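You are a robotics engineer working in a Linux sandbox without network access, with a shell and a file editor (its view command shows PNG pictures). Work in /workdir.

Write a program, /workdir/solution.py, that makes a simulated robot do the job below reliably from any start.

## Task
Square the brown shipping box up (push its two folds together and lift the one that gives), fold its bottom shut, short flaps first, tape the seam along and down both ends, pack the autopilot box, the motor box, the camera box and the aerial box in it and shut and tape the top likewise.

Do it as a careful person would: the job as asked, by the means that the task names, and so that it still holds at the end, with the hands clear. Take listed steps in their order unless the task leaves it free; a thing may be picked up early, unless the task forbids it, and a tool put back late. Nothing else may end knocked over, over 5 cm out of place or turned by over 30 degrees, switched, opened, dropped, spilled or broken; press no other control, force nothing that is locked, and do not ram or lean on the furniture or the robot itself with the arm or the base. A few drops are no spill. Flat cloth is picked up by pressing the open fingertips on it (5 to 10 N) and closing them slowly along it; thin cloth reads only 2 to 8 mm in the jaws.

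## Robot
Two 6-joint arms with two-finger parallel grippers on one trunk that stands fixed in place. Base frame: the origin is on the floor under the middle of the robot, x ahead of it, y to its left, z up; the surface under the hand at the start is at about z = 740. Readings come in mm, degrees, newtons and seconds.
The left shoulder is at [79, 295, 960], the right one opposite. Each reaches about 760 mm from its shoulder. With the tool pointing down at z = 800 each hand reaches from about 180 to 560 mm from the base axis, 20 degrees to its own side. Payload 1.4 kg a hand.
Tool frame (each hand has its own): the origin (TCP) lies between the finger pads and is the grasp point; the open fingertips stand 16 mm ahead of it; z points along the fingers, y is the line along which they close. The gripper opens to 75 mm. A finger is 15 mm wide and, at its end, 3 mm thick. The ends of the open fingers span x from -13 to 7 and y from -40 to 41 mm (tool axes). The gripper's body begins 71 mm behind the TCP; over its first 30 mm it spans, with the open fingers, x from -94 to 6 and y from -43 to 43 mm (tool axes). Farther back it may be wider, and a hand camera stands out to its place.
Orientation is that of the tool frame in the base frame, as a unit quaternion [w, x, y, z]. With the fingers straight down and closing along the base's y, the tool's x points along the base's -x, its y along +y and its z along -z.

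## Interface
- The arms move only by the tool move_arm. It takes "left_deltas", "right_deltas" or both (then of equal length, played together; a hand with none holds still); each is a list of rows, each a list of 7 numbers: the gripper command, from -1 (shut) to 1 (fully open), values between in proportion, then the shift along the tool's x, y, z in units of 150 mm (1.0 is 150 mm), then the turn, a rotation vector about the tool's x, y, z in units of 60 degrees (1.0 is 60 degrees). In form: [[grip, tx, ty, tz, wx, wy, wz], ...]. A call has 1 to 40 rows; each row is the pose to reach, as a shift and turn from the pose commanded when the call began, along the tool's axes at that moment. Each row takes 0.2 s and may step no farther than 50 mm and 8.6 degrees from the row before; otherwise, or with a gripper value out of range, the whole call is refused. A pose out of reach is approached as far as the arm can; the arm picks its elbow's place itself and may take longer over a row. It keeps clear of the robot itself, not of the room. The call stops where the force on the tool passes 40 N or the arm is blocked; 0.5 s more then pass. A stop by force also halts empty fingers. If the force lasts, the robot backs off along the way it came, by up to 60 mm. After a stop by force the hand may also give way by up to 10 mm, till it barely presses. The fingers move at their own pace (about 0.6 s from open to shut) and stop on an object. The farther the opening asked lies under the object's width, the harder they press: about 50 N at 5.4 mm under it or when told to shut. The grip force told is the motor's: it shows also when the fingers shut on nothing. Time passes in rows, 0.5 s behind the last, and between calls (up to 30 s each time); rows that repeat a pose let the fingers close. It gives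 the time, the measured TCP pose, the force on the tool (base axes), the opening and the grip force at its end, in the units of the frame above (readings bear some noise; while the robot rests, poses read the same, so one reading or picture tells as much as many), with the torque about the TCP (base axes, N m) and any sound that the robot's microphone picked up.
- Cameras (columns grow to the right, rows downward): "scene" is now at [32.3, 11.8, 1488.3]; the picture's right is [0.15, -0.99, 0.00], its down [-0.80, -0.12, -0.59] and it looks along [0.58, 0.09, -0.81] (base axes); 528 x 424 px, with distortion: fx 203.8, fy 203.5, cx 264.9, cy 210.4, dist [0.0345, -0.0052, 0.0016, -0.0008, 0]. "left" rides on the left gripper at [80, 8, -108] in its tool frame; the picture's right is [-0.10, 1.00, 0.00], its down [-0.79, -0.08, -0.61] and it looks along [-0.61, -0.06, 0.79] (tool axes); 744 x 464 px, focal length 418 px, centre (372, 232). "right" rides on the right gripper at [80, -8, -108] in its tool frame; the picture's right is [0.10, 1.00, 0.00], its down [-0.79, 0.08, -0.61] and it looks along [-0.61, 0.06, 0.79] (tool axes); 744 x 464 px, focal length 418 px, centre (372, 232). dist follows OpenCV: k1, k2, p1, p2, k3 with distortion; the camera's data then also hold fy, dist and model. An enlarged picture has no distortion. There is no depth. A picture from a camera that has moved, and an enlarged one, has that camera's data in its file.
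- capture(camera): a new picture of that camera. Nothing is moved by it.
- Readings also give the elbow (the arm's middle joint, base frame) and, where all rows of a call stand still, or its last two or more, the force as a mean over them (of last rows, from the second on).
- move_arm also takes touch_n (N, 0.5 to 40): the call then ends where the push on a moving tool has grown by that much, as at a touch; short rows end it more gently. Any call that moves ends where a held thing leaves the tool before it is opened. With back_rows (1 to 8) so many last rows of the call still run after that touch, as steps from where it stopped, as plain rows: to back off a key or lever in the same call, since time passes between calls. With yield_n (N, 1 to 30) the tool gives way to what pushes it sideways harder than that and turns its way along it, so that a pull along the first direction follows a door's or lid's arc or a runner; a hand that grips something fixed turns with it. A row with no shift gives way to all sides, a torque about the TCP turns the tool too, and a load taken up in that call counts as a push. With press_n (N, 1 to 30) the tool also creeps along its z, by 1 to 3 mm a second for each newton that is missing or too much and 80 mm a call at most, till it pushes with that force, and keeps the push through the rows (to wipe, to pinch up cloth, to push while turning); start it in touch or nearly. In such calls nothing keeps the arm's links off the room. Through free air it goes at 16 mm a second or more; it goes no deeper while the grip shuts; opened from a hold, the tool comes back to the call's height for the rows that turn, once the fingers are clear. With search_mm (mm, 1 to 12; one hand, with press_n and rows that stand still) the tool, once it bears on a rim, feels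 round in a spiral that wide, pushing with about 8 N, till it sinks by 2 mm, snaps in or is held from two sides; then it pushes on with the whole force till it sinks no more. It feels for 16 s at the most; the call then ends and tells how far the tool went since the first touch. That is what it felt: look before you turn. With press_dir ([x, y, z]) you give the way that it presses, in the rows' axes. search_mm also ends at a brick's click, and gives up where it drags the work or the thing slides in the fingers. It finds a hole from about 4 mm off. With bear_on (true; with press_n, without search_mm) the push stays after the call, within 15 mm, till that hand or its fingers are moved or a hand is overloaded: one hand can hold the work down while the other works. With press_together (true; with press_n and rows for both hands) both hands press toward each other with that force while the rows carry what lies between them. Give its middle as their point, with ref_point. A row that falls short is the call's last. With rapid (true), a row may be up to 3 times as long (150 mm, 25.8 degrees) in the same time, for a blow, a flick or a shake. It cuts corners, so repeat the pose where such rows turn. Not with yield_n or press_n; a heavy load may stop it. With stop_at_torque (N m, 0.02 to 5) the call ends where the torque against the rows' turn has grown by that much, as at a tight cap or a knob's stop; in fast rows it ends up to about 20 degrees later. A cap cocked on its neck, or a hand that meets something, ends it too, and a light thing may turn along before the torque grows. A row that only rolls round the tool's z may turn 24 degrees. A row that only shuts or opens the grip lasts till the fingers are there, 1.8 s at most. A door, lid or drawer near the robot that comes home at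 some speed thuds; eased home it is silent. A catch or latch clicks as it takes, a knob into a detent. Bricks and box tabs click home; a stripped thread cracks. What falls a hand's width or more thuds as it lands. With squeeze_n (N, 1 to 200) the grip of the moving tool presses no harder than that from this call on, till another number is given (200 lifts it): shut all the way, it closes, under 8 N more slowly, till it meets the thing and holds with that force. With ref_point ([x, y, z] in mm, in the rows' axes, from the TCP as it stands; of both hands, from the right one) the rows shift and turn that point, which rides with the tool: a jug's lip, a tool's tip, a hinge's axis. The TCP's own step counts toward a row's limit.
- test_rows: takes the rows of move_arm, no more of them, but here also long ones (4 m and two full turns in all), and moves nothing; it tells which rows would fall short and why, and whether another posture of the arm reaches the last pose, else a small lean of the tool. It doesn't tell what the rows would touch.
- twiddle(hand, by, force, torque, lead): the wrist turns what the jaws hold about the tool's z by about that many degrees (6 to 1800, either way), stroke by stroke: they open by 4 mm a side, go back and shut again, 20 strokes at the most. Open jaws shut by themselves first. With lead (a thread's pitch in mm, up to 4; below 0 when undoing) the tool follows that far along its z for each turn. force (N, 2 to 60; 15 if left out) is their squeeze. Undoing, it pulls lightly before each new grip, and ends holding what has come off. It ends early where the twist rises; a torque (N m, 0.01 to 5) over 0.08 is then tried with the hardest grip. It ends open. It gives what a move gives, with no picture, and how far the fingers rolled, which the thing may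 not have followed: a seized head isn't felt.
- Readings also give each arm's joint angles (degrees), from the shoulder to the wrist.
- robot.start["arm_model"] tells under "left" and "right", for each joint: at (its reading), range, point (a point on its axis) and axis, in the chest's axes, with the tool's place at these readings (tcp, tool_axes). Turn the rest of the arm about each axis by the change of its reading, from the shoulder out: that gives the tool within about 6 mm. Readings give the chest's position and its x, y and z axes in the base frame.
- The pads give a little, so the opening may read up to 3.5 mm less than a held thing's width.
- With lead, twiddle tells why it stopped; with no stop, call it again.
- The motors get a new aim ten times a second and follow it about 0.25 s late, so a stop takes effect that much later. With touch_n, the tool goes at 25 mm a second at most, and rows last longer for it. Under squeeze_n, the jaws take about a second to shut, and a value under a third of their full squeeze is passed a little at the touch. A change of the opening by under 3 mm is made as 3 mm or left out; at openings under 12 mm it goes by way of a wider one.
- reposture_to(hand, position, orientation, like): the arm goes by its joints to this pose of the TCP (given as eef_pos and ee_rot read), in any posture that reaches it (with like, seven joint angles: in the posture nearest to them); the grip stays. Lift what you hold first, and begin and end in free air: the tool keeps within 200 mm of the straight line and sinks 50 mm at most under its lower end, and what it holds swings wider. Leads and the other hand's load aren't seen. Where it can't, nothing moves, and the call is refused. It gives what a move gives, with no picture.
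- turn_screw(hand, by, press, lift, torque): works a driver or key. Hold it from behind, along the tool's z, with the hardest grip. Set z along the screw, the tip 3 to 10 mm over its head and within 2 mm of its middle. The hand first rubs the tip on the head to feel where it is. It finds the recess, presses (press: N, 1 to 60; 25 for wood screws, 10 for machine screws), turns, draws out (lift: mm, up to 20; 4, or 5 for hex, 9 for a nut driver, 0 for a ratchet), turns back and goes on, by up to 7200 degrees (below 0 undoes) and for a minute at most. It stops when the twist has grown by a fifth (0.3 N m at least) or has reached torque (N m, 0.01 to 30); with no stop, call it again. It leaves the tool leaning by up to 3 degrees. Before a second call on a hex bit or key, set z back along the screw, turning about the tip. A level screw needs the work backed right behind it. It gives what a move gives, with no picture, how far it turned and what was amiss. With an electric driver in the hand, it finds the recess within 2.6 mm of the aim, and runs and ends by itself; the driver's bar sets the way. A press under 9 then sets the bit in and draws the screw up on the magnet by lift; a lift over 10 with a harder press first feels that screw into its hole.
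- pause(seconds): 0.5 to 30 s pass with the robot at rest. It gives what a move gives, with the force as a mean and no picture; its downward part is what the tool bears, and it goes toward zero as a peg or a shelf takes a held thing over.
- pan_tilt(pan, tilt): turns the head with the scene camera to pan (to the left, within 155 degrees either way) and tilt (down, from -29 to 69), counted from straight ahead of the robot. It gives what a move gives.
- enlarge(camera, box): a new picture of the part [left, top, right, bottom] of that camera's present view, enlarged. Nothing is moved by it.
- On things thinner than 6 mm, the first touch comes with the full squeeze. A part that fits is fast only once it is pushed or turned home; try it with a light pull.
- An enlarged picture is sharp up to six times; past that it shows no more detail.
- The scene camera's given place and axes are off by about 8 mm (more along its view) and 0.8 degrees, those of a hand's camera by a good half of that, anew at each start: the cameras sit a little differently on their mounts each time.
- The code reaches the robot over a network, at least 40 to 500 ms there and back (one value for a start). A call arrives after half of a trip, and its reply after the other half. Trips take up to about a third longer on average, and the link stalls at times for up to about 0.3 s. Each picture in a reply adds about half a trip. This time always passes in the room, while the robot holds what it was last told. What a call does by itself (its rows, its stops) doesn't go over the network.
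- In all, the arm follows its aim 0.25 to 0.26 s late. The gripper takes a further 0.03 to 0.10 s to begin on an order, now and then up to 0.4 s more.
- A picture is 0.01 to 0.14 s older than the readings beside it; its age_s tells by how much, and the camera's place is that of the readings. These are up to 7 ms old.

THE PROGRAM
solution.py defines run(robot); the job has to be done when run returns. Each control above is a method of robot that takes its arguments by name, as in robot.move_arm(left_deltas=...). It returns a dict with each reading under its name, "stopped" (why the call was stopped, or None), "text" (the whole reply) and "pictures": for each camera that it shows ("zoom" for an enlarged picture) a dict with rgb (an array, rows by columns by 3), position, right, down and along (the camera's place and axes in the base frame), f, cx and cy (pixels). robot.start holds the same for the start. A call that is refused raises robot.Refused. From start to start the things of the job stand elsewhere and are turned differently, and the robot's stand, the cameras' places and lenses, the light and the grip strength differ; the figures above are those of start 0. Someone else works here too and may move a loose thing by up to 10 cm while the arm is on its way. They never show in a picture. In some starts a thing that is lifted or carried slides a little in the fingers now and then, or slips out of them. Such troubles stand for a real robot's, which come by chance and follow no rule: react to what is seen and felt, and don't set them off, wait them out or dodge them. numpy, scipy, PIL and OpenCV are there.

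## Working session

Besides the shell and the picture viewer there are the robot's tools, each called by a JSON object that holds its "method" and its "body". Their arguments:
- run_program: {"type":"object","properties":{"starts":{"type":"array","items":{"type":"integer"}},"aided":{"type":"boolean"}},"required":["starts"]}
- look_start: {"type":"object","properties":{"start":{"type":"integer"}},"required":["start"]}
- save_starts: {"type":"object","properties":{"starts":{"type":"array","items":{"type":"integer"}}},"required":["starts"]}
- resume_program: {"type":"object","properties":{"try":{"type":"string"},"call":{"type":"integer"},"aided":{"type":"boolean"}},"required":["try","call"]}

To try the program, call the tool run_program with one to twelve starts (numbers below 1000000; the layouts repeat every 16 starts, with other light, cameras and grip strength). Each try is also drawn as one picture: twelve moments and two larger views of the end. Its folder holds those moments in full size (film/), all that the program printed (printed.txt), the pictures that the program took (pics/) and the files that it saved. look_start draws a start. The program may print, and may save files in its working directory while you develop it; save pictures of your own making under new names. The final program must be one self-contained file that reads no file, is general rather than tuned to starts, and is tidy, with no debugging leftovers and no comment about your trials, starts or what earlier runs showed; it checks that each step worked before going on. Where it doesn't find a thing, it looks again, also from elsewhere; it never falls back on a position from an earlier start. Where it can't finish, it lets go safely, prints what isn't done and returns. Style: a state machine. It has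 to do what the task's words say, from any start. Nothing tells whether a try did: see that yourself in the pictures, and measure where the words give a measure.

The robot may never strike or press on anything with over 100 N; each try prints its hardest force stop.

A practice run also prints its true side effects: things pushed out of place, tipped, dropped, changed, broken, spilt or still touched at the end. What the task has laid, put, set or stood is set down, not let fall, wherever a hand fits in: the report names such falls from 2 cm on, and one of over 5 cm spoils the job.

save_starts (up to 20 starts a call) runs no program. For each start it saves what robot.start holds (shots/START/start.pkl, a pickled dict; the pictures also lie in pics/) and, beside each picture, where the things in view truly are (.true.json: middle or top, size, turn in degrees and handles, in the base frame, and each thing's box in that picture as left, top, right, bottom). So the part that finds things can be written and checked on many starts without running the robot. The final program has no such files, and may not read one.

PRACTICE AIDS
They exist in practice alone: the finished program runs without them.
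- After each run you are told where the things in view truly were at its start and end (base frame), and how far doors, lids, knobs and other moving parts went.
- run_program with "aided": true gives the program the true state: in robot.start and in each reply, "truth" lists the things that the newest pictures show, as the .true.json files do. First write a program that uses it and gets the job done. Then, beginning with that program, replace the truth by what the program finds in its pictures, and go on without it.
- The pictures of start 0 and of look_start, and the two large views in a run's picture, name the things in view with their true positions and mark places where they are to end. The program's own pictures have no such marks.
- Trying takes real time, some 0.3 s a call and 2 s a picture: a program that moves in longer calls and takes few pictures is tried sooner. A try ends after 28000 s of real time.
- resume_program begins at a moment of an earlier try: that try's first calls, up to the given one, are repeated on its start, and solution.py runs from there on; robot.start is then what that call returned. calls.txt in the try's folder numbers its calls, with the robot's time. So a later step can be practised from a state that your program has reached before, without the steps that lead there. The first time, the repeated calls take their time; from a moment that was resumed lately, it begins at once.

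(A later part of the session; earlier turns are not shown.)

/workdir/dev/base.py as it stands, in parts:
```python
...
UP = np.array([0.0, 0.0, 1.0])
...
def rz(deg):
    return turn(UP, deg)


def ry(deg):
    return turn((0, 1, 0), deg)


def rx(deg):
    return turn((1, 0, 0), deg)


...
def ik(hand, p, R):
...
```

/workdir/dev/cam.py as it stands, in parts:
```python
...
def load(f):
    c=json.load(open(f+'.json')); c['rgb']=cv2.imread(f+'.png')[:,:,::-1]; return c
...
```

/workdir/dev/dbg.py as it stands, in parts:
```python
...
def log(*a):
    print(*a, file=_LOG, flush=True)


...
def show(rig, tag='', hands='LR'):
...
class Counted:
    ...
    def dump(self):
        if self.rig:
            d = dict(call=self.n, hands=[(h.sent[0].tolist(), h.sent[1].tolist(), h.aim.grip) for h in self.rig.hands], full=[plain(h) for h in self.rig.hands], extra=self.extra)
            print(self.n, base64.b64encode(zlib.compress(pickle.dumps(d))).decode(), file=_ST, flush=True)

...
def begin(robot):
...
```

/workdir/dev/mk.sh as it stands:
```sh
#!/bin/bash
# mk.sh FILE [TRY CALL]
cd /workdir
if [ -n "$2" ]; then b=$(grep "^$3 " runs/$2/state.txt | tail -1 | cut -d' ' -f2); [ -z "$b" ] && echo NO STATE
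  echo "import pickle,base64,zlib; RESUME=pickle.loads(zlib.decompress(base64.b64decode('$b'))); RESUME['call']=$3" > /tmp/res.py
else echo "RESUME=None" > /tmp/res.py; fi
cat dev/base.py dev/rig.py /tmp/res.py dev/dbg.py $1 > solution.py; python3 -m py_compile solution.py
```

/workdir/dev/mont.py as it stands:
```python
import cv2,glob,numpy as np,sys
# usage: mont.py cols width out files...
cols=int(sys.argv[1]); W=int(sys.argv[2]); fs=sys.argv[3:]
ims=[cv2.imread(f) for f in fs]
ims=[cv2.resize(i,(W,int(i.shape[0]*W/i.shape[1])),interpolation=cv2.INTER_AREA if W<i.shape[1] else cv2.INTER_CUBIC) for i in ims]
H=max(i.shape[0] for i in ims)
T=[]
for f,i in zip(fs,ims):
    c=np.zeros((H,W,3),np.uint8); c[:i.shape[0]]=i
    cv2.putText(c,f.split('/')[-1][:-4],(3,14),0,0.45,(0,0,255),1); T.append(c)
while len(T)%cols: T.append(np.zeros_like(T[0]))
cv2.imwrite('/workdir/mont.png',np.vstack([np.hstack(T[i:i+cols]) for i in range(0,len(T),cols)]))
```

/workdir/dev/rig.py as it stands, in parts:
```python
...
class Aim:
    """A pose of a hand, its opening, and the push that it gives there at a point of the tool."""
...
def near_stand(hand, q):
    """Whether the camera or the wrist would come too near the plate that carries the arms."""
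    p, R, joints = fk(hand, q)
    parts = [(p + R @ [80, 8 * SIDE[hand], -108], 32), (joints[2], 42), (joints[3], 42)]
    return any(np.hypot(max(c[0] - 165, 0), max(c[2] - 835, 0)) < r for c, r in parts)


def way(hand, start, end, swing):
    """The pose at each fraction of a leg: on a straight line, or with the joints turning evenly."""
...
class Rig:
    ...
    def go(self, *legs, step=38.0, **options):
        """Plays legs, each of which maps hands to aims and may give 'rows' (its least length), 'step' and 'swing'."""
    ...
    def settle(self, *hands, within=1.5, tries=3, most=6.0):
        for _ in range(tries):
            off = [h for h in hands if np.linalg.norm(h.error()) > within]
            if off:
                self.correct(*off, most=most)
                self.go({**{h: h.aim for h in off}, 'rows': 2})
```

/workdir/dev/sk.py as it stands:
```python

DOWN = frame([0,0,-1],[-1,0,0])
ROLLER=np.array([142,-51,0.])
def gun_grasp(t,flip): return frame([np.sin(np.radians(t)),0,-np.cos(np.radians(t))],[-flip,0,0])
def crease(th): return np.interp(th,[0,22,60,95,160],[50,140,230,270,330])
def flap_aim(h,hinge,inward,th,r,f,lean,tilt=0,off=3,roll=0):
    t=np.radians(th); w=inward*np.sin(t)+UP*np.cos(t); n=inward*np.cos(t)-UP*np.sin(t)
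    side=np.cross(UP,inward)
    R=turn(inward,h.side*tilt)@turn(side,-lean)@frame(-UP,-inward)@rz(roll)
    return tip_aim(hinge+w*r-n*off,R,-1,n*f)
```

View /workdir/mont.png

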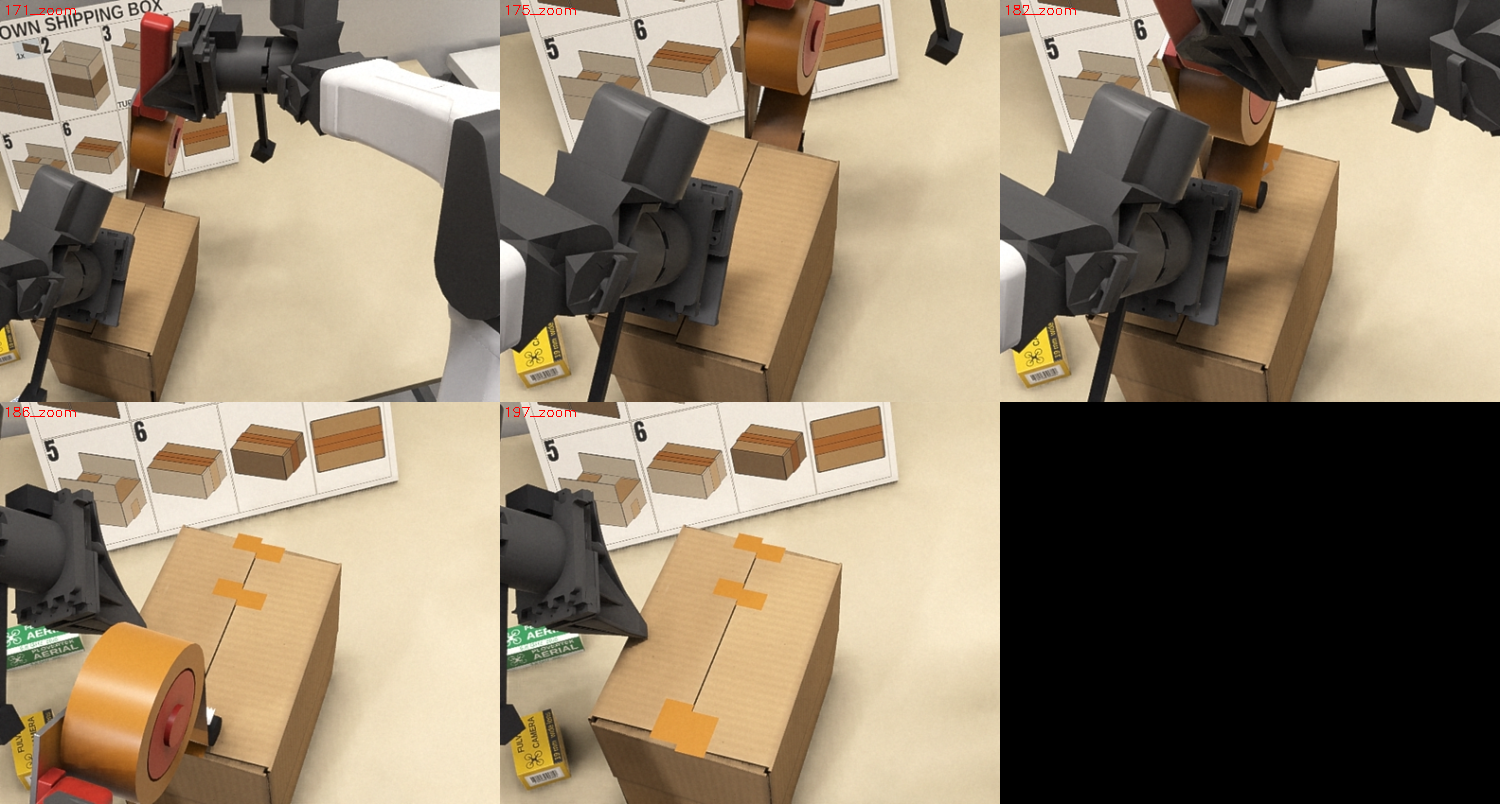

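```bash
cd /workdir; for r in 045 046 047 048; do echo == $r; cat runs/${r}_start3/log.txt | cut -c1-170; done; cat dev/e15.py | tail -12; cat dev/e16.py | tail -12; cat dev/e17.py | tail -14
```

```text
== 045
at gun t=241 | R [463 -487 753] e[1 1 0] b[0 0 0 0 0 0] F[0 0 1] w60
above t=258 | R [599 -135 983] e[1 0 5] b[0 1 0 2 1 0] F[1 -1 -4] w22
   B[410.0, -116.0, 866.0] y-30.0 t90; back wall=92.4 back_b=90.5 front_b=90.6 front_t=1.7 left wall=87.6 left_b=101.4 right_b=98.0 
    gun [619.0, -149.0, 1132.0] 20.0 95 by hand [ 630.8 -154.  1129.7]
beside t=263 | R [581 -125 863] e[0 0 -1] b[0 0 1 1 0 0] F[0 0 -6] w22
   B[410.0, -116.0, 866.0] y-30.0 t90; back wall=92.4 back_b=90.5 front_b=90.6 front_t=1.7 left wall=87.6 left_b=101.4 right_b=98.0 
    gun [604.0, -140.0, 1012.0] 24.0 95 by hand [ 614.1 -144.1 1008.7]
press t=266 | R [565 -120 866] e[7 -8 3] b[0 0 1 1 0 0] F[8 -4 -4] w22
   B[410.0, -116.0, 866.0] y-30.0 t90; back wall=92.4 back_b=90.5 front_b=90.6 front_t=1.6 left wall=87.6 left_b=101.4 right_b=97.9 
    gun [588.0, -136.0, 1017.0] 10.0 95 by hand [ 595.2 -138.1 1012.7]
 angles: [6.0, 21.1, 0.0, 94.1, -6.7, 39.8, -20.8]
right_elbow: [174.8, -288.1, 1205.9]
right joints allow a turn about the tool's z of: [130.0, -100.0]
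chest position: [-0.1, -0.1, 960.0]
chest axes: [[1.0, 0.0, 0.0003], [0.0, 1.0, 0.0], [-0.0003, 0.0, 1.0]]
head pan, tilt: [-15.0, 57.9]
heard: rip
up t=268 | R [565 -119 901] e[7 -7 3] b[0 0 1 1 0 0] F[6 -3 -6] w22
   B[410.0, -116.0, 866.0] y-30.0 t90; back wall=92.4 back_b=90.5 front_b=90.6 front_t=1.6 left wall=87.6 left_b=101.4 right_b=97.9 
    gun [589.0, -136.0, 1051.0] 10.0 95 by hand [ 595.8 -138.1 1047.9]
corner t=272 | R [510 -87 926] e[-15 6 -5] b[0 0 1 1 0 0] F[3 0 2] w22
   B[410.0, -116.0, 866.0] y-30.0 t90; back wall=92.4 back_b=90.5 front_b=90.6 front_t=1.6 left wall=87.6 left_b=101.4 right_b=98.0 
    gun [507.0, -81.0, 1081.0] -13.0 95 by hand [ 515.9  -87.9 1076.3]
top t=275 | R [470 -64 926] e[-7 1 -5] b[0 0 1 1 0 0] F[4 1 2] w22
   B[410.0, -116.0, 866.0] y-30.0 t90; back wall=92.4 back_b=90.5 front_b=90.6 front_t=1.6 left wall=87.6 left_b=101.4 right_b=98.0 
    gun [453.0, -50.0, 1081.0] -17.0 95 by hand [ 461.1  -57.1 1076.1]
== 046
left off t=278 | L [363 3 935] e[2 -4 0] b[0 0 0 0 0 -1] F[5 -3 0] w45 | R [470 -64 926] e[-7 1 -4] b[0 0 1 1 0 0] F[3 0 3] w22
   B[411.0, -116.0, 866.0] y-30.0 t90; back wall=92.4 back_b=90.5 front_b=90.6 front_t=1.6 left wall=87.6 left_b=101.4 right wall=87.6 right_b=98.0 
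pinned t=282 | L [471 8 920] e[0 3 1] b[0 0 0 0 0 -1] F[-3 4 12] w0 | R [470 -64 926] e[-7 1 -5] b[0 0 1 1 0 0] F[2 1 1] w22
   B[410.0, -117.0, 866.0] y-30.0 t90; back wall=92.4 back_b=90.5 front_b=90.6 front_t=2.6 left wall=87.6 left_b=101.4 right wall=87.6 right_b=98.0 
edge t=288 | L [471 8 920] e[0 3 1] b[0 0 0 0 0 -1] F[-2 3 13] w0 | R [352 -6 900] e[-12 -6 -31] b[0 0 1 1 0 0] F[0 0 -2] w22 HEARD snap
   B[410.0, -117.0, 866.0] y-30.0 t90; back wall=92.4 back_b=90.5 back_t=-0.8 front_b=90.5 left wall=87.6 left_b=101.4 right wall=87.6 right_b=98.0 
corner t=291 | L [471 8 920] e[0 2 1] b[0 0 0 0 0 -1] F[-2 3 12] w0 | R [353 -8 907] e[9 -20 8] b[0 0 1 1 0 0] F[-3 1 -1] w22
   B[410.0, -117.0, 866.0] y-30.0 t90; back wall=92.4 back_b=90.5 back_t=-0.9 front_b=90.5 left wall=87.6 left_b=101.4 right wall=87.6 right_b=98.0 
down t=293 | L [471 8 920] e[0 2 1] b[0 0 0 0 0 -1] F[-1 3 12] w0 | R [351 -9 870] e[7 -21 3] b[0 0 1 1 0 0] F[-2 1 -1] w22
   B[410.0, -117.0, 866.0] y-30.0 t90; back wall=92.4 back_b=90.5 back_t=-1.0 front_b=90.5 left wall=87.6 left_b=101.4 right wall=87.6 right_b=98.0 
al45 t=295 | L [471 8 920] e[0 2 1] b[0 0 0 0 0 -1] F[-2 3 13] w0 | R [357 -8 874] e[14 -20 7] b[0 0 1 1 0 0] F[-3 2 -6] w22
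   B[410.0, -118.0, 866.0] y-30.0 t90; back wall=92.4 back_b=90.5 back_t=-1.0 front_b=90.4 left wall=87.6 left_b=101.4 right wall=87.6 right_b=98.0 
al55 t=297 | L [472 7 920] e[1 2 1] b[0 0 0 0 0 -1] F[-1 2 12] w0 | R [359 -6 873] e[16 -18 7] b[0 0 1 1 0 0] F[-2 2 -7] w22
   B[412.0, -119.0, 866.0] y-30.0 t90; back wall=92.4 back_b=90.5 back_t=-0.8 front_b=90.4 left wall=87.6 left_b=101.4 right wall=87.6 right_b=98.0 
al65 t=299 | L [472 7 920] e[1 2 1] b[0 0 0 0 0 -1] F[-3 2 12] w0 | R [358 -2 873] e[19 -16 6] b[0 0 1 1 0 0] F[-4 2 -6] w22
   B[412.0, -119.0, 866.0] y-30.0 t90; back wall=92.4 back_b=90.5 back_t=-0.8 front_b=90.4 left wall=87.6 left_b=101.4 right wall=87.6 right_b=98.0 
al75 t=301 | L [472 7 920] e[1 2 1] b[0 0 0 0 0 -1] F[-2 3 13] w0 | R [361 9 878] e[25 -7 11] b[0 0 1 1 0 0] F[-2 3 -5] w22
   B[412.0, -119.0, 866.0] y-30.0 t90; back wall=92.4 back_b=90.5 back_t=-0.8 front_b=90.4 left wall=87.6 left_b=101.4 right wall=87.6 right_b=98.0 
away t=303 | L [472 6 920] e[1 1 1] b[0 0 0 0 0 -1] F[-1 3 12] w0 | R [307 37 872] e[3 2 4] b[0 0 1 1 0 0] F[1 2 -3] w22
   B[412.0, -119.0, 866.0] y-30.0 t90; back wall=92.4 back_b=90.5 back_t=-1.2 front_b=90.4 left wall=87.6 left_b=101.4 right wall=87.6 right_b=98.0 
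== 047
10 t=284 | R [460 -61 926] e[0 -6 -5] b[0 0 1 1 0 0] F[3 0 3] w22
     [-11.2  -0.7 162.5] -18.0 95 read [ -0.5  -3.  157.3] roller [13.1 -5.4  7.1]
-10 t=286 | R [444 -53 926] e[2 -8 -4] b[0 0 1 1 0 0] F[2 0 2] w22 HEARD rip
     [-29.5  -0.9 162.5] -18.0 95 read [-19.1  -3.9 157.8] roller [-4.5 -6.2  7.6]
-25 t=289 | R [430 -45 927] e[1 -8 -3] b[0 0 1 1 0 0] F[2 1 3] w22 HEARD rip
     [-64.   -1.2 159.5] -20.0 96 read [-52.7  -4.5 156.3] roller [-20.5  -6.6   8.9]
-40 t=292 | R [418 -38 929] e[2 -8 -1] b[0 0 1 1 0 0] F[2 1 2] w22
     [-99.   -0.6 154.5] -22.0 96 read [-88.3  -4.2 151.9] roller [-34.6  -5.8  10.9]
-55 t=295 | R [407 -30 932] e[3 -7 1] b[0 0 1 1 0 0] F[0 -1 6] w22 HEARD rip
     [-130.4   -0.2  147.5] -24.0 96 read [-120.6   -2.9  145.7] roller [-48.3  -4.7  13.2]
-70 t=297 | R [393 -21 934] e[3 -6 4] b[0 0 1 1 0 0] F[1 0 3] w22
     [-162.6   -0.4  137.5] -25.0 96 read [-153.7   -2.4  137.7] roller [-64.7  -3.5  15.9]
-85 t=300 | R [383 -13 936] e[5 -5 6] b[0 0 1 1 0 0] F[1 -2 2] w22
     [-185.9    0.   129.5] -25.0 95 read [-177.9   -1.4  130.9] roller [-77.8  -2.2  17.9]
== 048
al30 f6 t=302 | R [395 -16 935] e[1 1 1] b[0 0 1 1 0 0] F[0 3 1] w22
al30 f8 t=303 | R [395 -16 935] e[1 1 0] b[0 0 1 1 0 0] F[-1 1 3] w22
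al30 f10 t=304 | R [394 -15 934] e[1 2 0] b[0 0 1 1 0 0] F[-1 0 6] w22
a t=304 | R [394 -15 934] e[1 2 0] b[0 0 1 1 0 0] F[-1 0 6] w22
     [-174.4    2.1  130.5] -23.0 95 read [-164.5    0.4  130.5] roller [-66.4   1.9  15.9]
b t=308 | R [379 -5 929] e[4 1 4] b[0 0 1 1 0 0] F[1 1 -3] w22
     [-115.     5.2  162.5] -14.0 97 read [-100.     0.4  160.7] roller [-84.8   2.6  10.6]
al65 f2 t=310 | R [377 -5 928] e[2 1 3] b[0 0 1 1 0 0] F[0 -1 -4] w22
al65 f3 t=311 | R [372 -5 924] e[-3 1 -1] b[0 0 1 1 0 0] F[1 0 0] w22
al65 f4 t=313 | R [368 -3 922] e[-7 3 -3] b[0 0 1 1 0 0] F[-2 0 -2] w22
al65 f5 t=314 | R [351 -17 899] e[-24 -11 -26] b[0 0 1 1 0 0] F[-1 0 0] w22 HEARD snap
al65 f6 t=316 | R [351 -17 899] e[-24 -11 -26] b[0 0 1 1 0 0] F[0 0 1] w22
al65 f8 t=317 | R [351 -18 899] e[-24 -12 -27] b[0 0 1 1 0 0] F[-1 1 2] w22
c t=317 | R [351 -18 899] e[-24 -12 -27] b[0 0 1 1 0 0] F[-1 1 2] w22
     [-126.5   -4.9  131.5] -24.0 92 read [-109.9  -10.3  130.4] roller [-102.4  -22.2  -19.8]
d t=320 | R [359 2 906] e[-14 7 -28] b[0 0 1 1 0 0] F[-1 2 -3] w22
     [-217.9    3.5   97.5] -23.0 93 read [-206.    -0.1  100.4] roller [-105.5   -0.8  -12.1]
corner t=323 | R [356 -2 909] e[2 -8 2] b[0 0 1 1 0 0] F[-4 2 -2] w22
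     [-224.4   -1.4   92.5] -25.0 95 read [-213.7   -3.5   95.8] roller [-106.1   -5.8   -9.9]
wall -12 6 t=325 | R [359 -10 909] e[5 -16 3] b[0 0 1 1 0 0] F[-4 2 -4] w22 HEARD rip
wall -12 8 t=326 | R [362 -16 911] e[8 -22 5] b[0 0 1 1 0 0] F[-4 6 -5] w22
wall -33 8 t=328 | R [362 -17 894] e[8 -23 8] b[0 0 1 1 0 0] F[-5 3 -2] w22 HEARD rip
wall -55 8 t=330 | R [361 -16 871] e[7 -22 8] b[0 0 1 1 0 0] F[-6 3 0] w22 HEARD rip
e t=330 | R [361 -16 871] e[7 -22 8] b[0 0 1 1 0 0] F[-6 3 0] w22
     [-214.7   -6.2   51.5] -28.0 95 read [-205.8   -8.3   54.3] roller [-94.6 -15.8 -47.5]
al35 t=332 | R [365 -14 871] e[11 -20 7] b[0 0 1 1 0 0] F[-2 0 -7] w22
al45 t=334 | R [368 -14 871] e[14 -20 8] b[0 0 1 1 0 0] F[-2 3 -8] w22
al55 t=335 | R [368 -10 869] e[14 -16 6] b[0 0 1 1 0 0] F[-4 0 -7] w22 HEARD snap
al65 t=337 | R [369 -3 871] e[15 -9 8] b[0 0 1 1 0 0] F[-5 0 -6] w22
al75 t=338 | R [370 5 877] e[16 -1 13] b[0 0 1 1 0 0] F[-5 1 -4] w22
away t=340 | R [332 20 867] e[3 0 3] b[0 0 1 1 0 0] F[0 0 -4] w22
     [-142.3    4.5   99.5] -4.0 96 read [-126.    -0.5   98.9] roller [-137.5    1.   -51.5]
away t=342 | R [282 53 1020] e[4 3 1] b[0 0 1 1 0 0] F[0 -3 -8] w22
     [-207.9    8.1  250.5] -1.0 97 read [-185.8    1.3  251.4] roller [-198.     4.1  101. ]
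clear t=347 | R [392 -318 1103] e[3 -1 6] b[0 0 0 0 0 0] F[0 1 -4] w22
     [ 121.8 -283.   146.5] -17.0 94 read [ 110.9 -277.7  149.3] roller [ 103.1 -277.3   -1.3]
    c=np.array([451,-50,918.5]); B=rz(-30); u=B[:,0]
    G=rz(51); pt=np.array([-45,-17,0.]); P=np.array([475,-445,769.])+G@pt; g=gun_grasp(12,-1)
    rig.go({R:Aim(P-G@g[:,2]*90,G@g,.6),'swing':1}); rig.settle(R); rig.go({R:Aim(P),'step':20}); rig.settle(R); show(rig,'at gun','R')
    rig.go({R:Aim(grip=-1),'rows':4}); R.weight=5.5; R.weight_at=g.T@[55,17,0]; rol=g.T@(ROLLER-pt)
    def gun(x,z,al,F=(0,0,0)): return {R:tip_aim(c+B@[x,0,z],B@ry(al)@rx(90)@g,-1,B@np.array(F,float),rol)}
    rig.go({R:Aim(R.aim.p+UP*30),'rows':3},{R:Aim(R.aim.p+UP*200)},{**gun(170,60,85),'swing':1}); rig.settle(R); pic('above')
    rig.go(gun(150,-55,85)); rig.settle(R); pic('beside')
    rig.go({**gun(124,-55,85),'step':8},{**gun(124,-55,85,[-5,0,0]),'rows':3}); pic('press'); log(rig.reply['text'][-300:])
    rig.go({**gun(124,-20,85,[-5,0,1]),'step':8}); pic('up')
    rig.go({**gun(124,0,85,[-5,0,1]),'step':8},gun(120,9,80,[-4,0,-3]),gun(110,12,75,[-2,0,-4]),{**gun(85,12,70,[-1,0,-5]),'step':8}); pic('corner')
    rig.go({**gun(30,12,65,[-1,0,-5]),'step':8}); pic('top')
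    robot.dump()
    pt=np.array([-45,-17,0.]); g=gun_grasp(12,-1); rol=g.T@(ROLLER-pt)
    def gun(x,z,al,F=(0,0,0)): return {R:tip_aim(c+B@[x,0,z],B@ry(al)@rx(90)@g,-1,B@np.array(F,float),rol)}
    def pin(x,v,z,f): return {L:tip_aim(c+B@[x,v,z],B@rx(-35)@ry(-30)@DOWN,-1,-UP*f)}
    rig.go({L:Aim(L.aim.p+B@[-12,0,0]),'rows':4},{L:Aim(L.aim.p+B@[-50,0,15])}); pic('left off'); robot.capture(camera='left')
    rig.go({L:Aim(L.aim.p+B@[-20,90,20],grip=-1)},pin(-20,70,30,0),pin(-10,58,0,0),pin(-10,58,0,10)); pic('pinned'); robot.capture(camera='left')
    rig.go({**gun(-40,12,50,[-1,0,-5]),'step':10},{**gun(-100,12,38,[0,0,-5]),'step':10}); pic('edge')
    rig.go({**gun(-112,12,35,[1,0,-3]),'step':5},gun(-121,8,33,[3,0,-2]),gun(-124,0,30,[5,0,0]),{**gun(-124,-20,30,[5,0,0]),'step':5}); pic('corner')
    rig.go({**gun(-124,-52,30,[5,0,-1]),'step':6}); pic('down')
    for al in (45,55,65,75):
        rig.go({**gun(-124-max(0,-14*np.cos(np.radians(al))+25*np.sin(np.radians(al))-12),-52,al,[5,0,0]),'rows':4}); pic('al%d'%al)
    rig.go({**gun(-170,-50,75),'step':8}); pic('away')
    robot.dump()
    for f in (2,3,4,5,6,8):
        rig.go({**gun(-88,7,65,[0,0,-f]),'step':5,'rows':3}); show(rig,'al65 f%d'%f,'R')
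    pic('c')
    rig.go({**gun(-88,7,65,[0,0,-3]),'rows':3},gun(-90,16,25,[0,0,-3])); pic('d')
    rig.go({**gun(-102,14,25,[1,0,-2]),'step':4},gun(-110,8,25,[3,0,-1]),gun(-112,0,25,[4,0,0]),{**gun(-112,-12,25,[4,0,0]),'step':4}); pic('corner')
    for z,f in ((-12,6),(-12,8),(-33,8),(-55,8)):
        rig.go({**gun(-112,z,25,[f,0,0]),'step':4,'rows':3}); show(rig,'wall %d %d'%(z,f),'R')
    pic('e')
    for al in (35,45,55,65,75):
        rig.go({**gun(-112,-55,al,[4,0,0]),'rows':4}); show(rig,'al%d'%al,'R')
    rig.go({**gun(-140,-55,75),'step':6}); pic('away')
    rig.go(gun(-200,-40,75),gun(-200,100,75)); pic('away')
    rig.go({R:Aim(np.array([380,-330,1100.])),'swing':1}); pic('clear')
    robot.dump()
```

```bash
cd /workdir; python3 dev/mont.py 4 400 $(for r in 045 046 047 048; do ls runs/${r}_start3/pics/*zoom.png | tail -2; done)
```

```text
(no output)
```

View /workdir/mont.png

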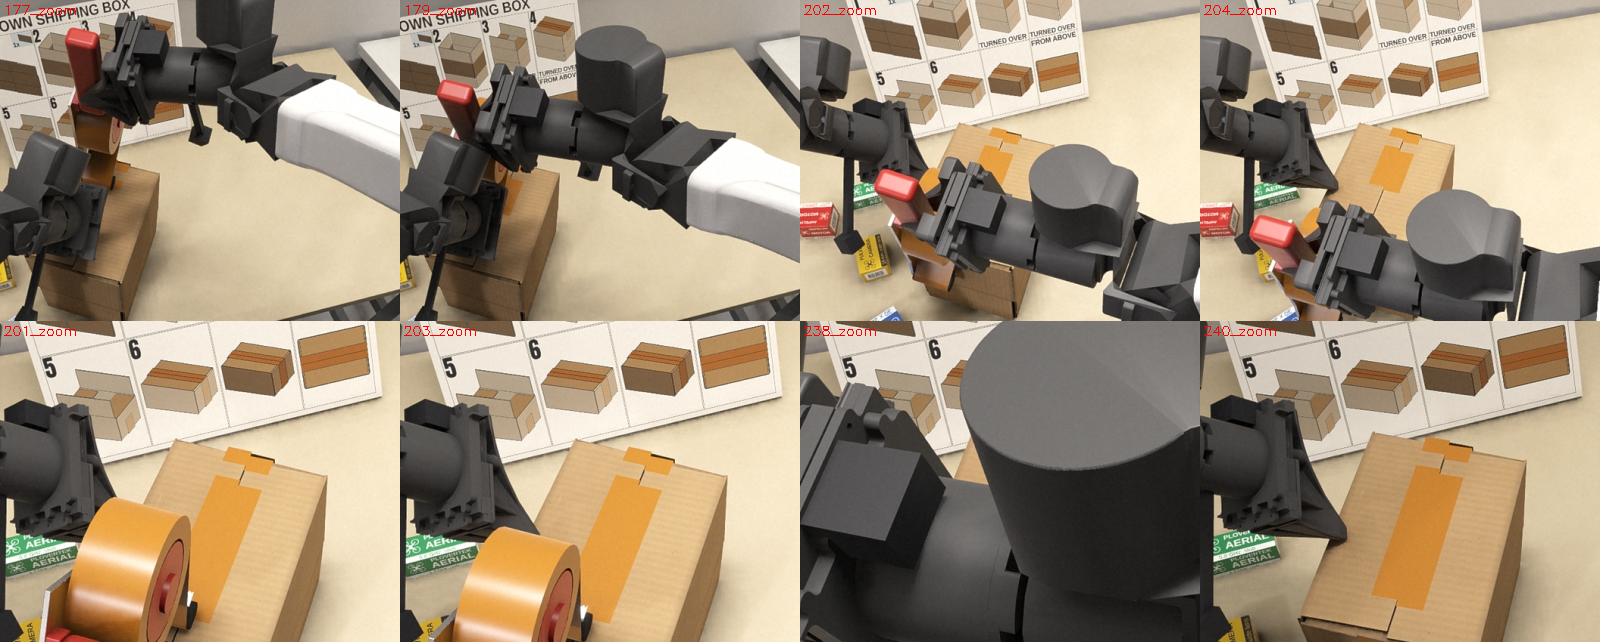

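```bash
cd /workdir; ls runs/049_start3; tail -26 runs/049_start3/calls.txt | cut -c1-220; cat runs/049_start3/printed.txt | tail
```

```text
calls.txt
film
film.png
log.txt
pics
printed.txt
solution.py
state.txt
129 262.2 s move_arm
130 263.4 s move_arm
131 263.6 s enlarge
132 264.7 s move_arm
133 265.9 s move_arm
134 266.1 s enlarge
135 268.2 s move_arm
136 269.3 s move_arm
137 270.4 s move_arm
138 271.6 s move_arm
139 274.5 s move_arm
140 278.0 s move_arm
141 278.2 s enlarge
142 283.3 s move_arm
143 290.9 s move_arm
144 291.1 s enlarge
145 293.2 s move_arm
146 294.6 s move_arm
147 295.9 s move_arm
148 297.8 s move_arm
149 299.1 s move_arm
150 300.2 s move_arm
151 301.4 s move_arm
152 303.3 s move_arm
153 309.6 s move_arm
154 309.8 s enlarge
```

```bash
cd /workdir
cat > dev/e20.py <<'E'
def run(robot):
    robot, rig = begin(robot); L, R = rig.hands
    rng=np.random.default_rng(1)
    def look():
        return {t['name'].split()[0]:t for t in robot.capture(camera='scene')['truth'] if t['name'].split()[0] in ('camera','motor','aerial','autopilot')}
    def grasp_frame(h,P,yaw):
        best=None
        for k in (0,180):
            for lean in (0,15,30,45):
              for d in (1,-1):
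                Rr=rz(yaw+k)@ry(-lean*d)@DOWN
                m=min(ik(h.name,P,Rr)[1],ik(h.name,P+UP*90,Rr)[1],12)-lean*.1-100*near_stand(h.name,ik(h.name,P,Rr)[0])
                if best is None or m>best[0]: best=(m,Rr)
        return best
    def pick(h,t):
        P=np.array(t['centre'],float)+UP*6; m,Rr=grasp_frame(h,P,t['yaw'])
        rig.go({h:Aim(P+UP*90,Rr,1),'swing':1}); rig.settle(h); rig.go({h:Aim(P),'step':15}); rig.settle(h)
        rig.go({h:Aim(grip=-1),'rows':5},{h:Aim(P+UP*90)}); show(rig,'picked')
    rig.go({L:Aim(np.array([300,330,1000.]),DOWN),R:Aim(np.array([300,-330,1000.]),DOWN),'swing':1})
    T=look(); log(T)
    order=sorted(T,key=lambda n:-grasp_frame(L,np.array(T[n]['centre'],float)+UP*6,T[n]['yaw'])[0])
    a,b=order[:2]
    pick(L,T[a]); P=np.array([400,-40,T[a]['centre'][2]+16.])
    rig.go({L:Aim(P+UP*90,rz(-30)@ry(-20)@DOWN),'swing':1}); 
    z=L.aim.R; g=grasp_frame(L,np.array(T[a]['centre'],float)+UP*6,T[a]['yaw'])[1]
    best=max(range(-180,180,10),key=lambda y:ik('left',P,rz(y)@g)[1]); Rr=rz(best)@g
    rig.go({L:Aim(P+UP*90,Rr),'swing':1},{L:Aim(P),'step':15},{L:Aim(grip=1),'rows':3},{L:Aim(P+UP*90)},{L:Aim(np.array([300,330,1000.]),DOWN),'swing':1})
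    T=look(); pick(R,T[a]); rig.go({R:Aim(np.array([330,-300,1000.]),DOWN),'swing':1}); pick(L,T[b])
    rig.go({L:Aim(np.array([330,300,1000.]),DOWN),'swing':1})
    data=[]
    def sample(h):
        while True:
            p=np.array([rng.uniform(300,560),h.side*rng.uniform(90,330),rng.uniform(860,1020)])
            Rr=rz(rng.uniform(-70,20)*h.side)@ry(-rng.uniform(0,85))@rx(rng.uniform(-35,10)*h.side)@DOWN@rz(rng.uniform(-100,100))
            q,m=ik(h.name,p,Rr)
            if m<5 or h.side*(p-Rr[:,2]*170)[1]<130: continue
            w=way(h.name,h.aim,Aim(p,Rr),True)
            if all(not near_stand(h.name,ik(h.name,*w(s))[0]) and w(s)[0][2]>850 and w(s)[0][0]<570 and h.side*w(s)[0][1]>80 and ik(h.name,*w(s))[1]>1 for s in np.linspace(0,1,12)): return Aim(p,Rr)
    for i in range(45):
        rig.go({L:sample(L),R:sample(R),'swing':1})
        T=look()
        data.append([(h.q,h.pos,h.rot,T.get(n),ik(h.name,*h.sent)[0],rig.reply['stopped']) for h,n in ((L,b),(R,a))])
    pickle.dump(data,open('data.pkl','wb')); log(data[-1])
E
dev/mk.sh "dev/sk.py dev/e20.py"; cat dev/fake.py; python3 -c "
import json;print(json.load(open('shots/3/pics/000_scene.true.json')))" | cut -c1-1500
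```

```text
"""dry run: a robot that goes exactly where it is told (reach check only)"""
import sys, pickle, os, numpy as np
sys.path.insert(0,'/workdir'); os.chdir('/tmp')
import solution as S
from scipy.spatial.transform import Rotation as Rot
class Fake:
    class Refused(Exception): pass
    def __init__(s,n=3):
        s.start=pickle.load(open(f'/workdir/shots/{n}/start.pkl','rb')); s.r=dict(s.start); s.r['stopped']=None; s.r['text']=''
        import json
        s.r['truth']=s.start['truth']=json.load(open(f'/workdir/shots/{n}/pics/000_scene.true.json'))['things']
        if os.environ.get('IN'): [t.update(top=eval(os.environ['IN'])[:3],yaw=eval(os.environ['IN'])[3]) for t in s.r['truth'] if 'inside' in t['name']]
    def put(s,h,p,R):
        s.r[h+'_eef_pos']=list(p); s.r[h+'_ee_rot']=S.mat_to_quat(R); s.r[h+'_joint angles']=list(np.insert(S.ik(h,p,R)[0],2,0))
    def move_arm(s,**k):
        for h in ('left','right'):
            if h+'_deltas' in k:
                d=k[h+'_deltas'][-1]; R=S.quat_to_mat(s.r[h+'_ee_rot']); p=np.array(s.r[h+'_eef_pos'])
                s.put(h,p+R@np.array(d[1:4])*150,R@Rot.from_rotvec(np.radians(np.array(d[4:])*60)).as_matrix())
        return dict(s.r)
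    def reposture_to(s,hand,position,orientation,**k):
        q,m=S.ik(hand,np.array(position),S.quat_to_mat(orientation))
        if m<0: raise RuntimeError('JUMP %s %s'%(hand,q))
        s.put(hand,position,S.quat_to_mat(orientation)); return dict(s.r)
    def __getattr__(s,n): return lambda **k: dict(s.r)
if __name__=='__main__':
    f=Fake(int(sys.argv[1]) if len(sys.argv)>1 else 3)
    if S.RESUME:
        for h,(p,R,g) in zip(('left','right'),S.RESUME['hands']): f.put(h,np.array(p),np.array(R))
        f.start=dict(f.r)
    try: S.run(f); print('dry ok')
    except (RuntimeError, S.Trouble) as e:
        import traceback; print([(x.lineno,x.line[:60]) for x in traceback.extract_tb(e.__traceback__)][1:-1], e)
{'time_s': 0.0, 'things': [{'name': 'brown shipping box', 'centre': [433.0, -64.0, 742.0], 'size': [220.0, 101.0, 4.0], 'yaw': -90.0, 'tilt': 0, 'foot_top_z': [740.0, 743.0]}, {'name': 'autopilot box', 'centre': [334.0, 151.0, 755.0], 'size': [95.0, 54.0, 30.0], 'yaw': 113.0, 'tilt': 0, 'foot_top_z': [740.0, 770.0], 'box': [208, 220, 236, 244]}, {'name': 'brown shipping box inside', 'top': [389.0, -64.0, 818.0], 'size': [208.0, 138.0], 'yaw': -90.0}, {'name': 'motor box', 'centre': [576.0, 230.0, 760.0], 'size': [55.0, 50.0, 40.0], 'yaw': 79.0, 'tilt': 0, 'foot_top_z': [740.0, 780.0], 'box': [199, 175, 216, 191]}, {'name': 'camera box', 'centre': [478.0, 144.0, 757.0], 'size': [65.0, 45.0, 35.0], 'yaw': 5.0, 'tilt': 0, 'foot_top_z': [740.0, 775.0], 'box': [220, 191, 232, 210]}, {'name': 'aerial box', 'centre': [615.0, 132.0, 755.0], 'size': [85.0, 36.0, 30.0], 'yaw': -86.0, 'tilt': 0, 'foot_top_z': [740.0, 770.0], 'box': [220, 170, 240, 182]}, {'name': 'brown shipping box front bottom flap', 'centre': [344.0, -64.0, 742.0], 'handles': [[315.0, -29.0, 742.0]],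 'moves': 'turns', 'axis': [0.0, 1.0, 0.0], 'pivot': [383.0, -64.0, 742.0], 'now': 0.0, 'shut_open': [90.0, 0.0], 'box': [250, 220, 303, 239]}, {'name': 'brown shipping box left bottom flap', 'centre': [348.0, -29.0, 748.0], 'handles': [[319.0, -53.0, 749.0]], 'moves': 'turns', 'axis': [0.0, -1.0, 0.03], 'pivot': [386.0, -29.0, 748.0], 'now': 0.0, 'shut_open': [90.0, 0.0], 'box': [250, 218, 285, 237]}, {'name': 'brown shi
```

```bash
cd /workdir; for s in 3 0 4 5 7 8; do echo $s $(timeout 100 python3 dev/fake.py $s 2>&1 | tail -1 | cut -c1-200); done
```

```text
3 dry ok
0 dry ok
4 dry ok
5 dry ok
7 [(427, 'T=look(); pick(R,T[a]); rig.go({R:Aim(np.array([330,-300,100'), (416, "rig.go({h:Aim(P+UP*90,Rr,1),'swing':1}); rig.settle(h); rig."), (385, 'out = go(*a, **k)')] the right hand cannot reach [
8 dry ok
```

{"method": "run_program", "body": {"starts": [3,0], "aided": true}}

```text
start 3: the program ran to its end; ended at 255 s after 118 calls; force stops 0; side effects: spares camera is still touched; spares board is still touched; picture: runs/050_start3/film.png
truly, at the start (base frame, mm): brown shipping box middle [433.0, -64.0, 742.0], turned -90.0 degrees; autopilot box middle [334.0, 151.0, 755.0], turned 113.0 degrees; brown shipping box inside top [389.0, -64.0, 818.0], turned -90.0 degrees; motor box middle [576.0, 230.0, 760.0], turned 79.0 degrees; camera box middle [478.0, 144.0, 757.0], turned 5.0 degrees; aerial box middle [615.0, 132.0, 755.0], turned -86.0 degrees; brown shipping box front bottom flap middle [344.0, -64.0, 742.0], turned to 0.0 degrees (shut 90.0, open 0.0); brown shipping box left bottom flap middle [348.0, -29.0, 748.0], turned to 0.0 degrees (shut 90.0, open 0.0); brown shipping box back bottom flap middle [344.0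, -214.0, 751.0], turned to 0.0 degrees (shut 90.0, open 0.0); brown shipping box left wall middle [433.0, -29.0, 748.0], turned to 2.0 degrees (shut 90.0, open 0.0); brown shipping box back wall middle [433.0, -214.0, 751.0], turned to 178.0 degrees (shut 90.0, open 0.0); brown shipping box left top flap middle [518.0, -29.0, 748.0], turned to 0.0 degrees (shut 90.0, open 0.0); brown shipping box front top flap middle [522.0, -64.0, 742.0], turned to 0.0 degrees (shut 90.0, open 0.0); brown shipping box back top flap middle [522.0, -214.0, 751.0], turned to 0.0 degrees (shut 90.0, open 0.0)
truly, at the end (base frame, mm): brown shipping box middle [433.0, -64.0, 742.0], turned -90.0 degrees; autopilot box middle [561.0, -153.0, 933.0], turned 155.0 degrees; brown shipping box inside top [389.0, -64.0, 818.0], turned -90.0 degrees; motor box middle [576.0, 230.0, 760.0], turned 79.0 degrees; camera box middle [516.0, 164.0, 851.0], turned -14.0 degrees; aerial box middle [615.0, 132.0, 755.0], turned -86.0 degrees; brown shipping box back top flap middle [522.0, -214.0, 751.0], turned to 0.0 degrees (shut 90.0, open 0.0); brown shipping box left top flap middle [518.0, -29.0, 748.0], turned to 0.0 degrees (shut 90.0, open 0.0); brown shipping box front top flap middle [522.0, -64.0, 742.0], turned to 0.0 degrees (shut 90.0, open 0.0); brown shipping box back wall middle [433.0, -214.0, 751.0], turned to 178.0 degrees (shut 90.0, open 0.0); brown shipping box left wall middle [433.0, -29.0, 748.0], turned to 2.0 degrees (shut 90.0, open 0.0); brown shipping box left bottom flap middle [348.0, -29.0, 748.0], turned to 0.0 degrees (shut 90.0, open 0.0); brown shipping box back bottom flap middle [344.0, -214.0, 751.0], turned to 0.0 degrees (shut 90.0, open 0.0); brown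 shipping box front bottom flap middle [344.0, -64.0, 742.0], turned to 0.0 degrees (shut 90.0, open 0.0); leaflet middle [846.0, -114.0, 873.0], turned -86.0 degrees; red tape gun middle [525.0, -443.0, 769.0], turned 4.0 degrees
truly, parts that move: brown shipping box front bottom flap turns from 90 (shut) to 0 (open) degrees: 0 at the start, 0 to 0 on the way, 0 at the end; brown shipping box left bottom flap turns from 90 (shut) to 0 (open) degrees: 0 at the start, 0 to 0 on the way, 0 at the end; brown shipping box back bottom flap turns from 90 (shut) to 0 (open) degrees: 0 at the start, 0 to 0 on the way, 0 at the end; brown shipping box left wall turns from 90 (shut) to 0 (open) degrees: 2 at the start, 2 to 2 on the way, 2 at the end; brown shipping box back wall turns from 90 (shut) to 0 (open) degrees: 178 at the start, 178 to 178 on the way, 178 at the end; brown shipping box left top flap turns from 90 (shut) to 0 (open) degrees: 0 at the start, 0 to 0 on the way, 0 at the end; brown shipping box front top flap turns from 90 (shut) to 0 (open) degrees: 0 at the start, 0 to 0 on the way, 0 at the end; brown shipping box back top flap turns from 90 (shut) to 0 (open) degrees: 0 at the start, 0 to 0 on the way, 0 at the end

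start 0: the program ran to its end; ended at 235 s after 121 calls; force stops 0; side effects: spares aerial is still touched; spares board is still touched; picture: runs/050_start0/film.png
truly, at the start (base frame, mm): brown shipping box middle [480.0, -45.0, 742.0], turned -90.0 degrees; autopilot box middle [521.0, 154.0, 755.0], turned -159.0 degrees; brown shipping box inside top [435.0, -45.0, 818.0], turned -90.0 degrees; motor box middle [712.0, 251.0, 760.0], turned 121.0 degrees; camera box middle [673.0, 111.0, 757.0], turned 44.0 degrees; aerial box middle [602.0, 276.0, 755.0], turned -121.0 degrees; brown shipping box front bottom flap middle [391.0, -45.0, 742.0], turned to 0.0 degrees (shut 90.0, open 0.0); brown shipping box left bottom flap middle [395.0, -10.0, 748.0], turned to 0.0 degrees (shut 90.0, open 0.0); brown shipping box back bottom flap middle [391.0, -195.0, 751.0], turned to 0.0 degrees (shut 90.0, open 0.0); brown shipping box left wall middle [480.0, -10.0, 748.0], turned to 2.0 degrees (shut 90.0, open 0.0); brown shipping box back wall middle [480.0, -195.0, 751.0], turned to 178.0 degrees (shut 90.0, open 0.0); brown shipping box front top flap middle [569.0, -45.0, 742.0], turned to 0.0 degrees (shut 90.0, open 0.0); brown shipping box left top flap middle [565.0, -10.0, 748.0], turned to 0.0 degrees (shut 90.0, open 0.0); brown shipping box back top flap middle [569.0, -195.0, 751.0], turned to 0.0 degrees (shut 90.0, open 0.0)
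truly, at the end (base frame, mm): brown shipping box middle [480.0, -45.0, 742.0], turned -90.0 degrees; autopilot box middle [565.0, -166.0, 928.0], turned -10.0 degrees; brown shipping box inside top [435.0, -45.0, 818.0], turned -90.0 degrees; motor box middle [712.0, 251.0, 760.0], turned 121.0 degrees; camera box middle [673.0, 111.0, 757.0], turned 44.0 degrees; aerial box middle [524.0, 159.0, 845.0], turned 154.0 degrees; brown shipping box back top flap middle [569.0, -195.0, 751.0], turned to 0.0 degrees (shut 90.0, open 0.0); brown shipping box back wall middle [480.0, -195.0, 751.0], turned to 178.0 degrees (shut 90.0, open 0.0); brown shipping box left wall middle [480.0, -10.0, 748.0], turned to 2.0 degrees (shut 90.0, open 0.0); brown shipping box left top flap middle [565.0, -10.0, 748.0], turned to 0.0 degrees (shut 90.0, open 0.0); brown shipping box front top flap middle [569.0, -45.0, 742.0], turned to -0.0 degrees (shut 90.0, open 0.0); brown shipping box back bottom flap middle [391.0, -195.0, 751.0], turned to 0.1 degrees (shut 90.0, open 0.0); brown shipping box left bottom flap middle [395.0, -10.0, 748.0], turned to 0.4 degrees (shut 90.0, open 0.0); brown shipping box front bottom flap middle [391.0, -45.0, 742.0], turned to 0.0 degrees (shut 90.0, open 0.0); red tape gun middle [529.0, -473.0, 769.0], turned 5.0 degrees; leaflet middle [909.0, -120.0, 873.0], turned -90.0 degrees
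truly, parts that move: brown shipping box front bottom flap turns from 90 (shut) to 0 (open) degrees: 0 at the start, 0 to 0 on the way, 0 at the end; brown shipping box left bottom flap turns from 90 (shut) to 0 (open) degrees: 0 at the start, 0 to 0.4 on the way, 0.4 at the end; brown shipping box back bottom flap turns from 90 (shut) to 0 (open) degrees: 0 at the start, 0 to 0.1 on the way, 0.1 at the end; brown shipping box left wall turns from 90 (shut) to 0 (open) degrees: 2 at the start, 2 to 2 on the way, 2 at the end; brown shipping box back wall turns from 90 (shut) to 0 (open) degrees: 178 at the start, 178 to 178 on the way, 178 at the end; brown shipping box front top flap turns from 90 (shut) to 0 (open) degrees: 0 at the start, 0 to 0 on the way, -0 at the end; brown shipping box left top flap turns from 90 (shut) to 0 (open) degrees: 0 at the start, 0 to 0 on the way, 0 at the end; brown shipping box back top flap turns from 90 (shut) to 0 (open) degrees: 0 at the start, 0 to 0 on the way, 0 at the end
```

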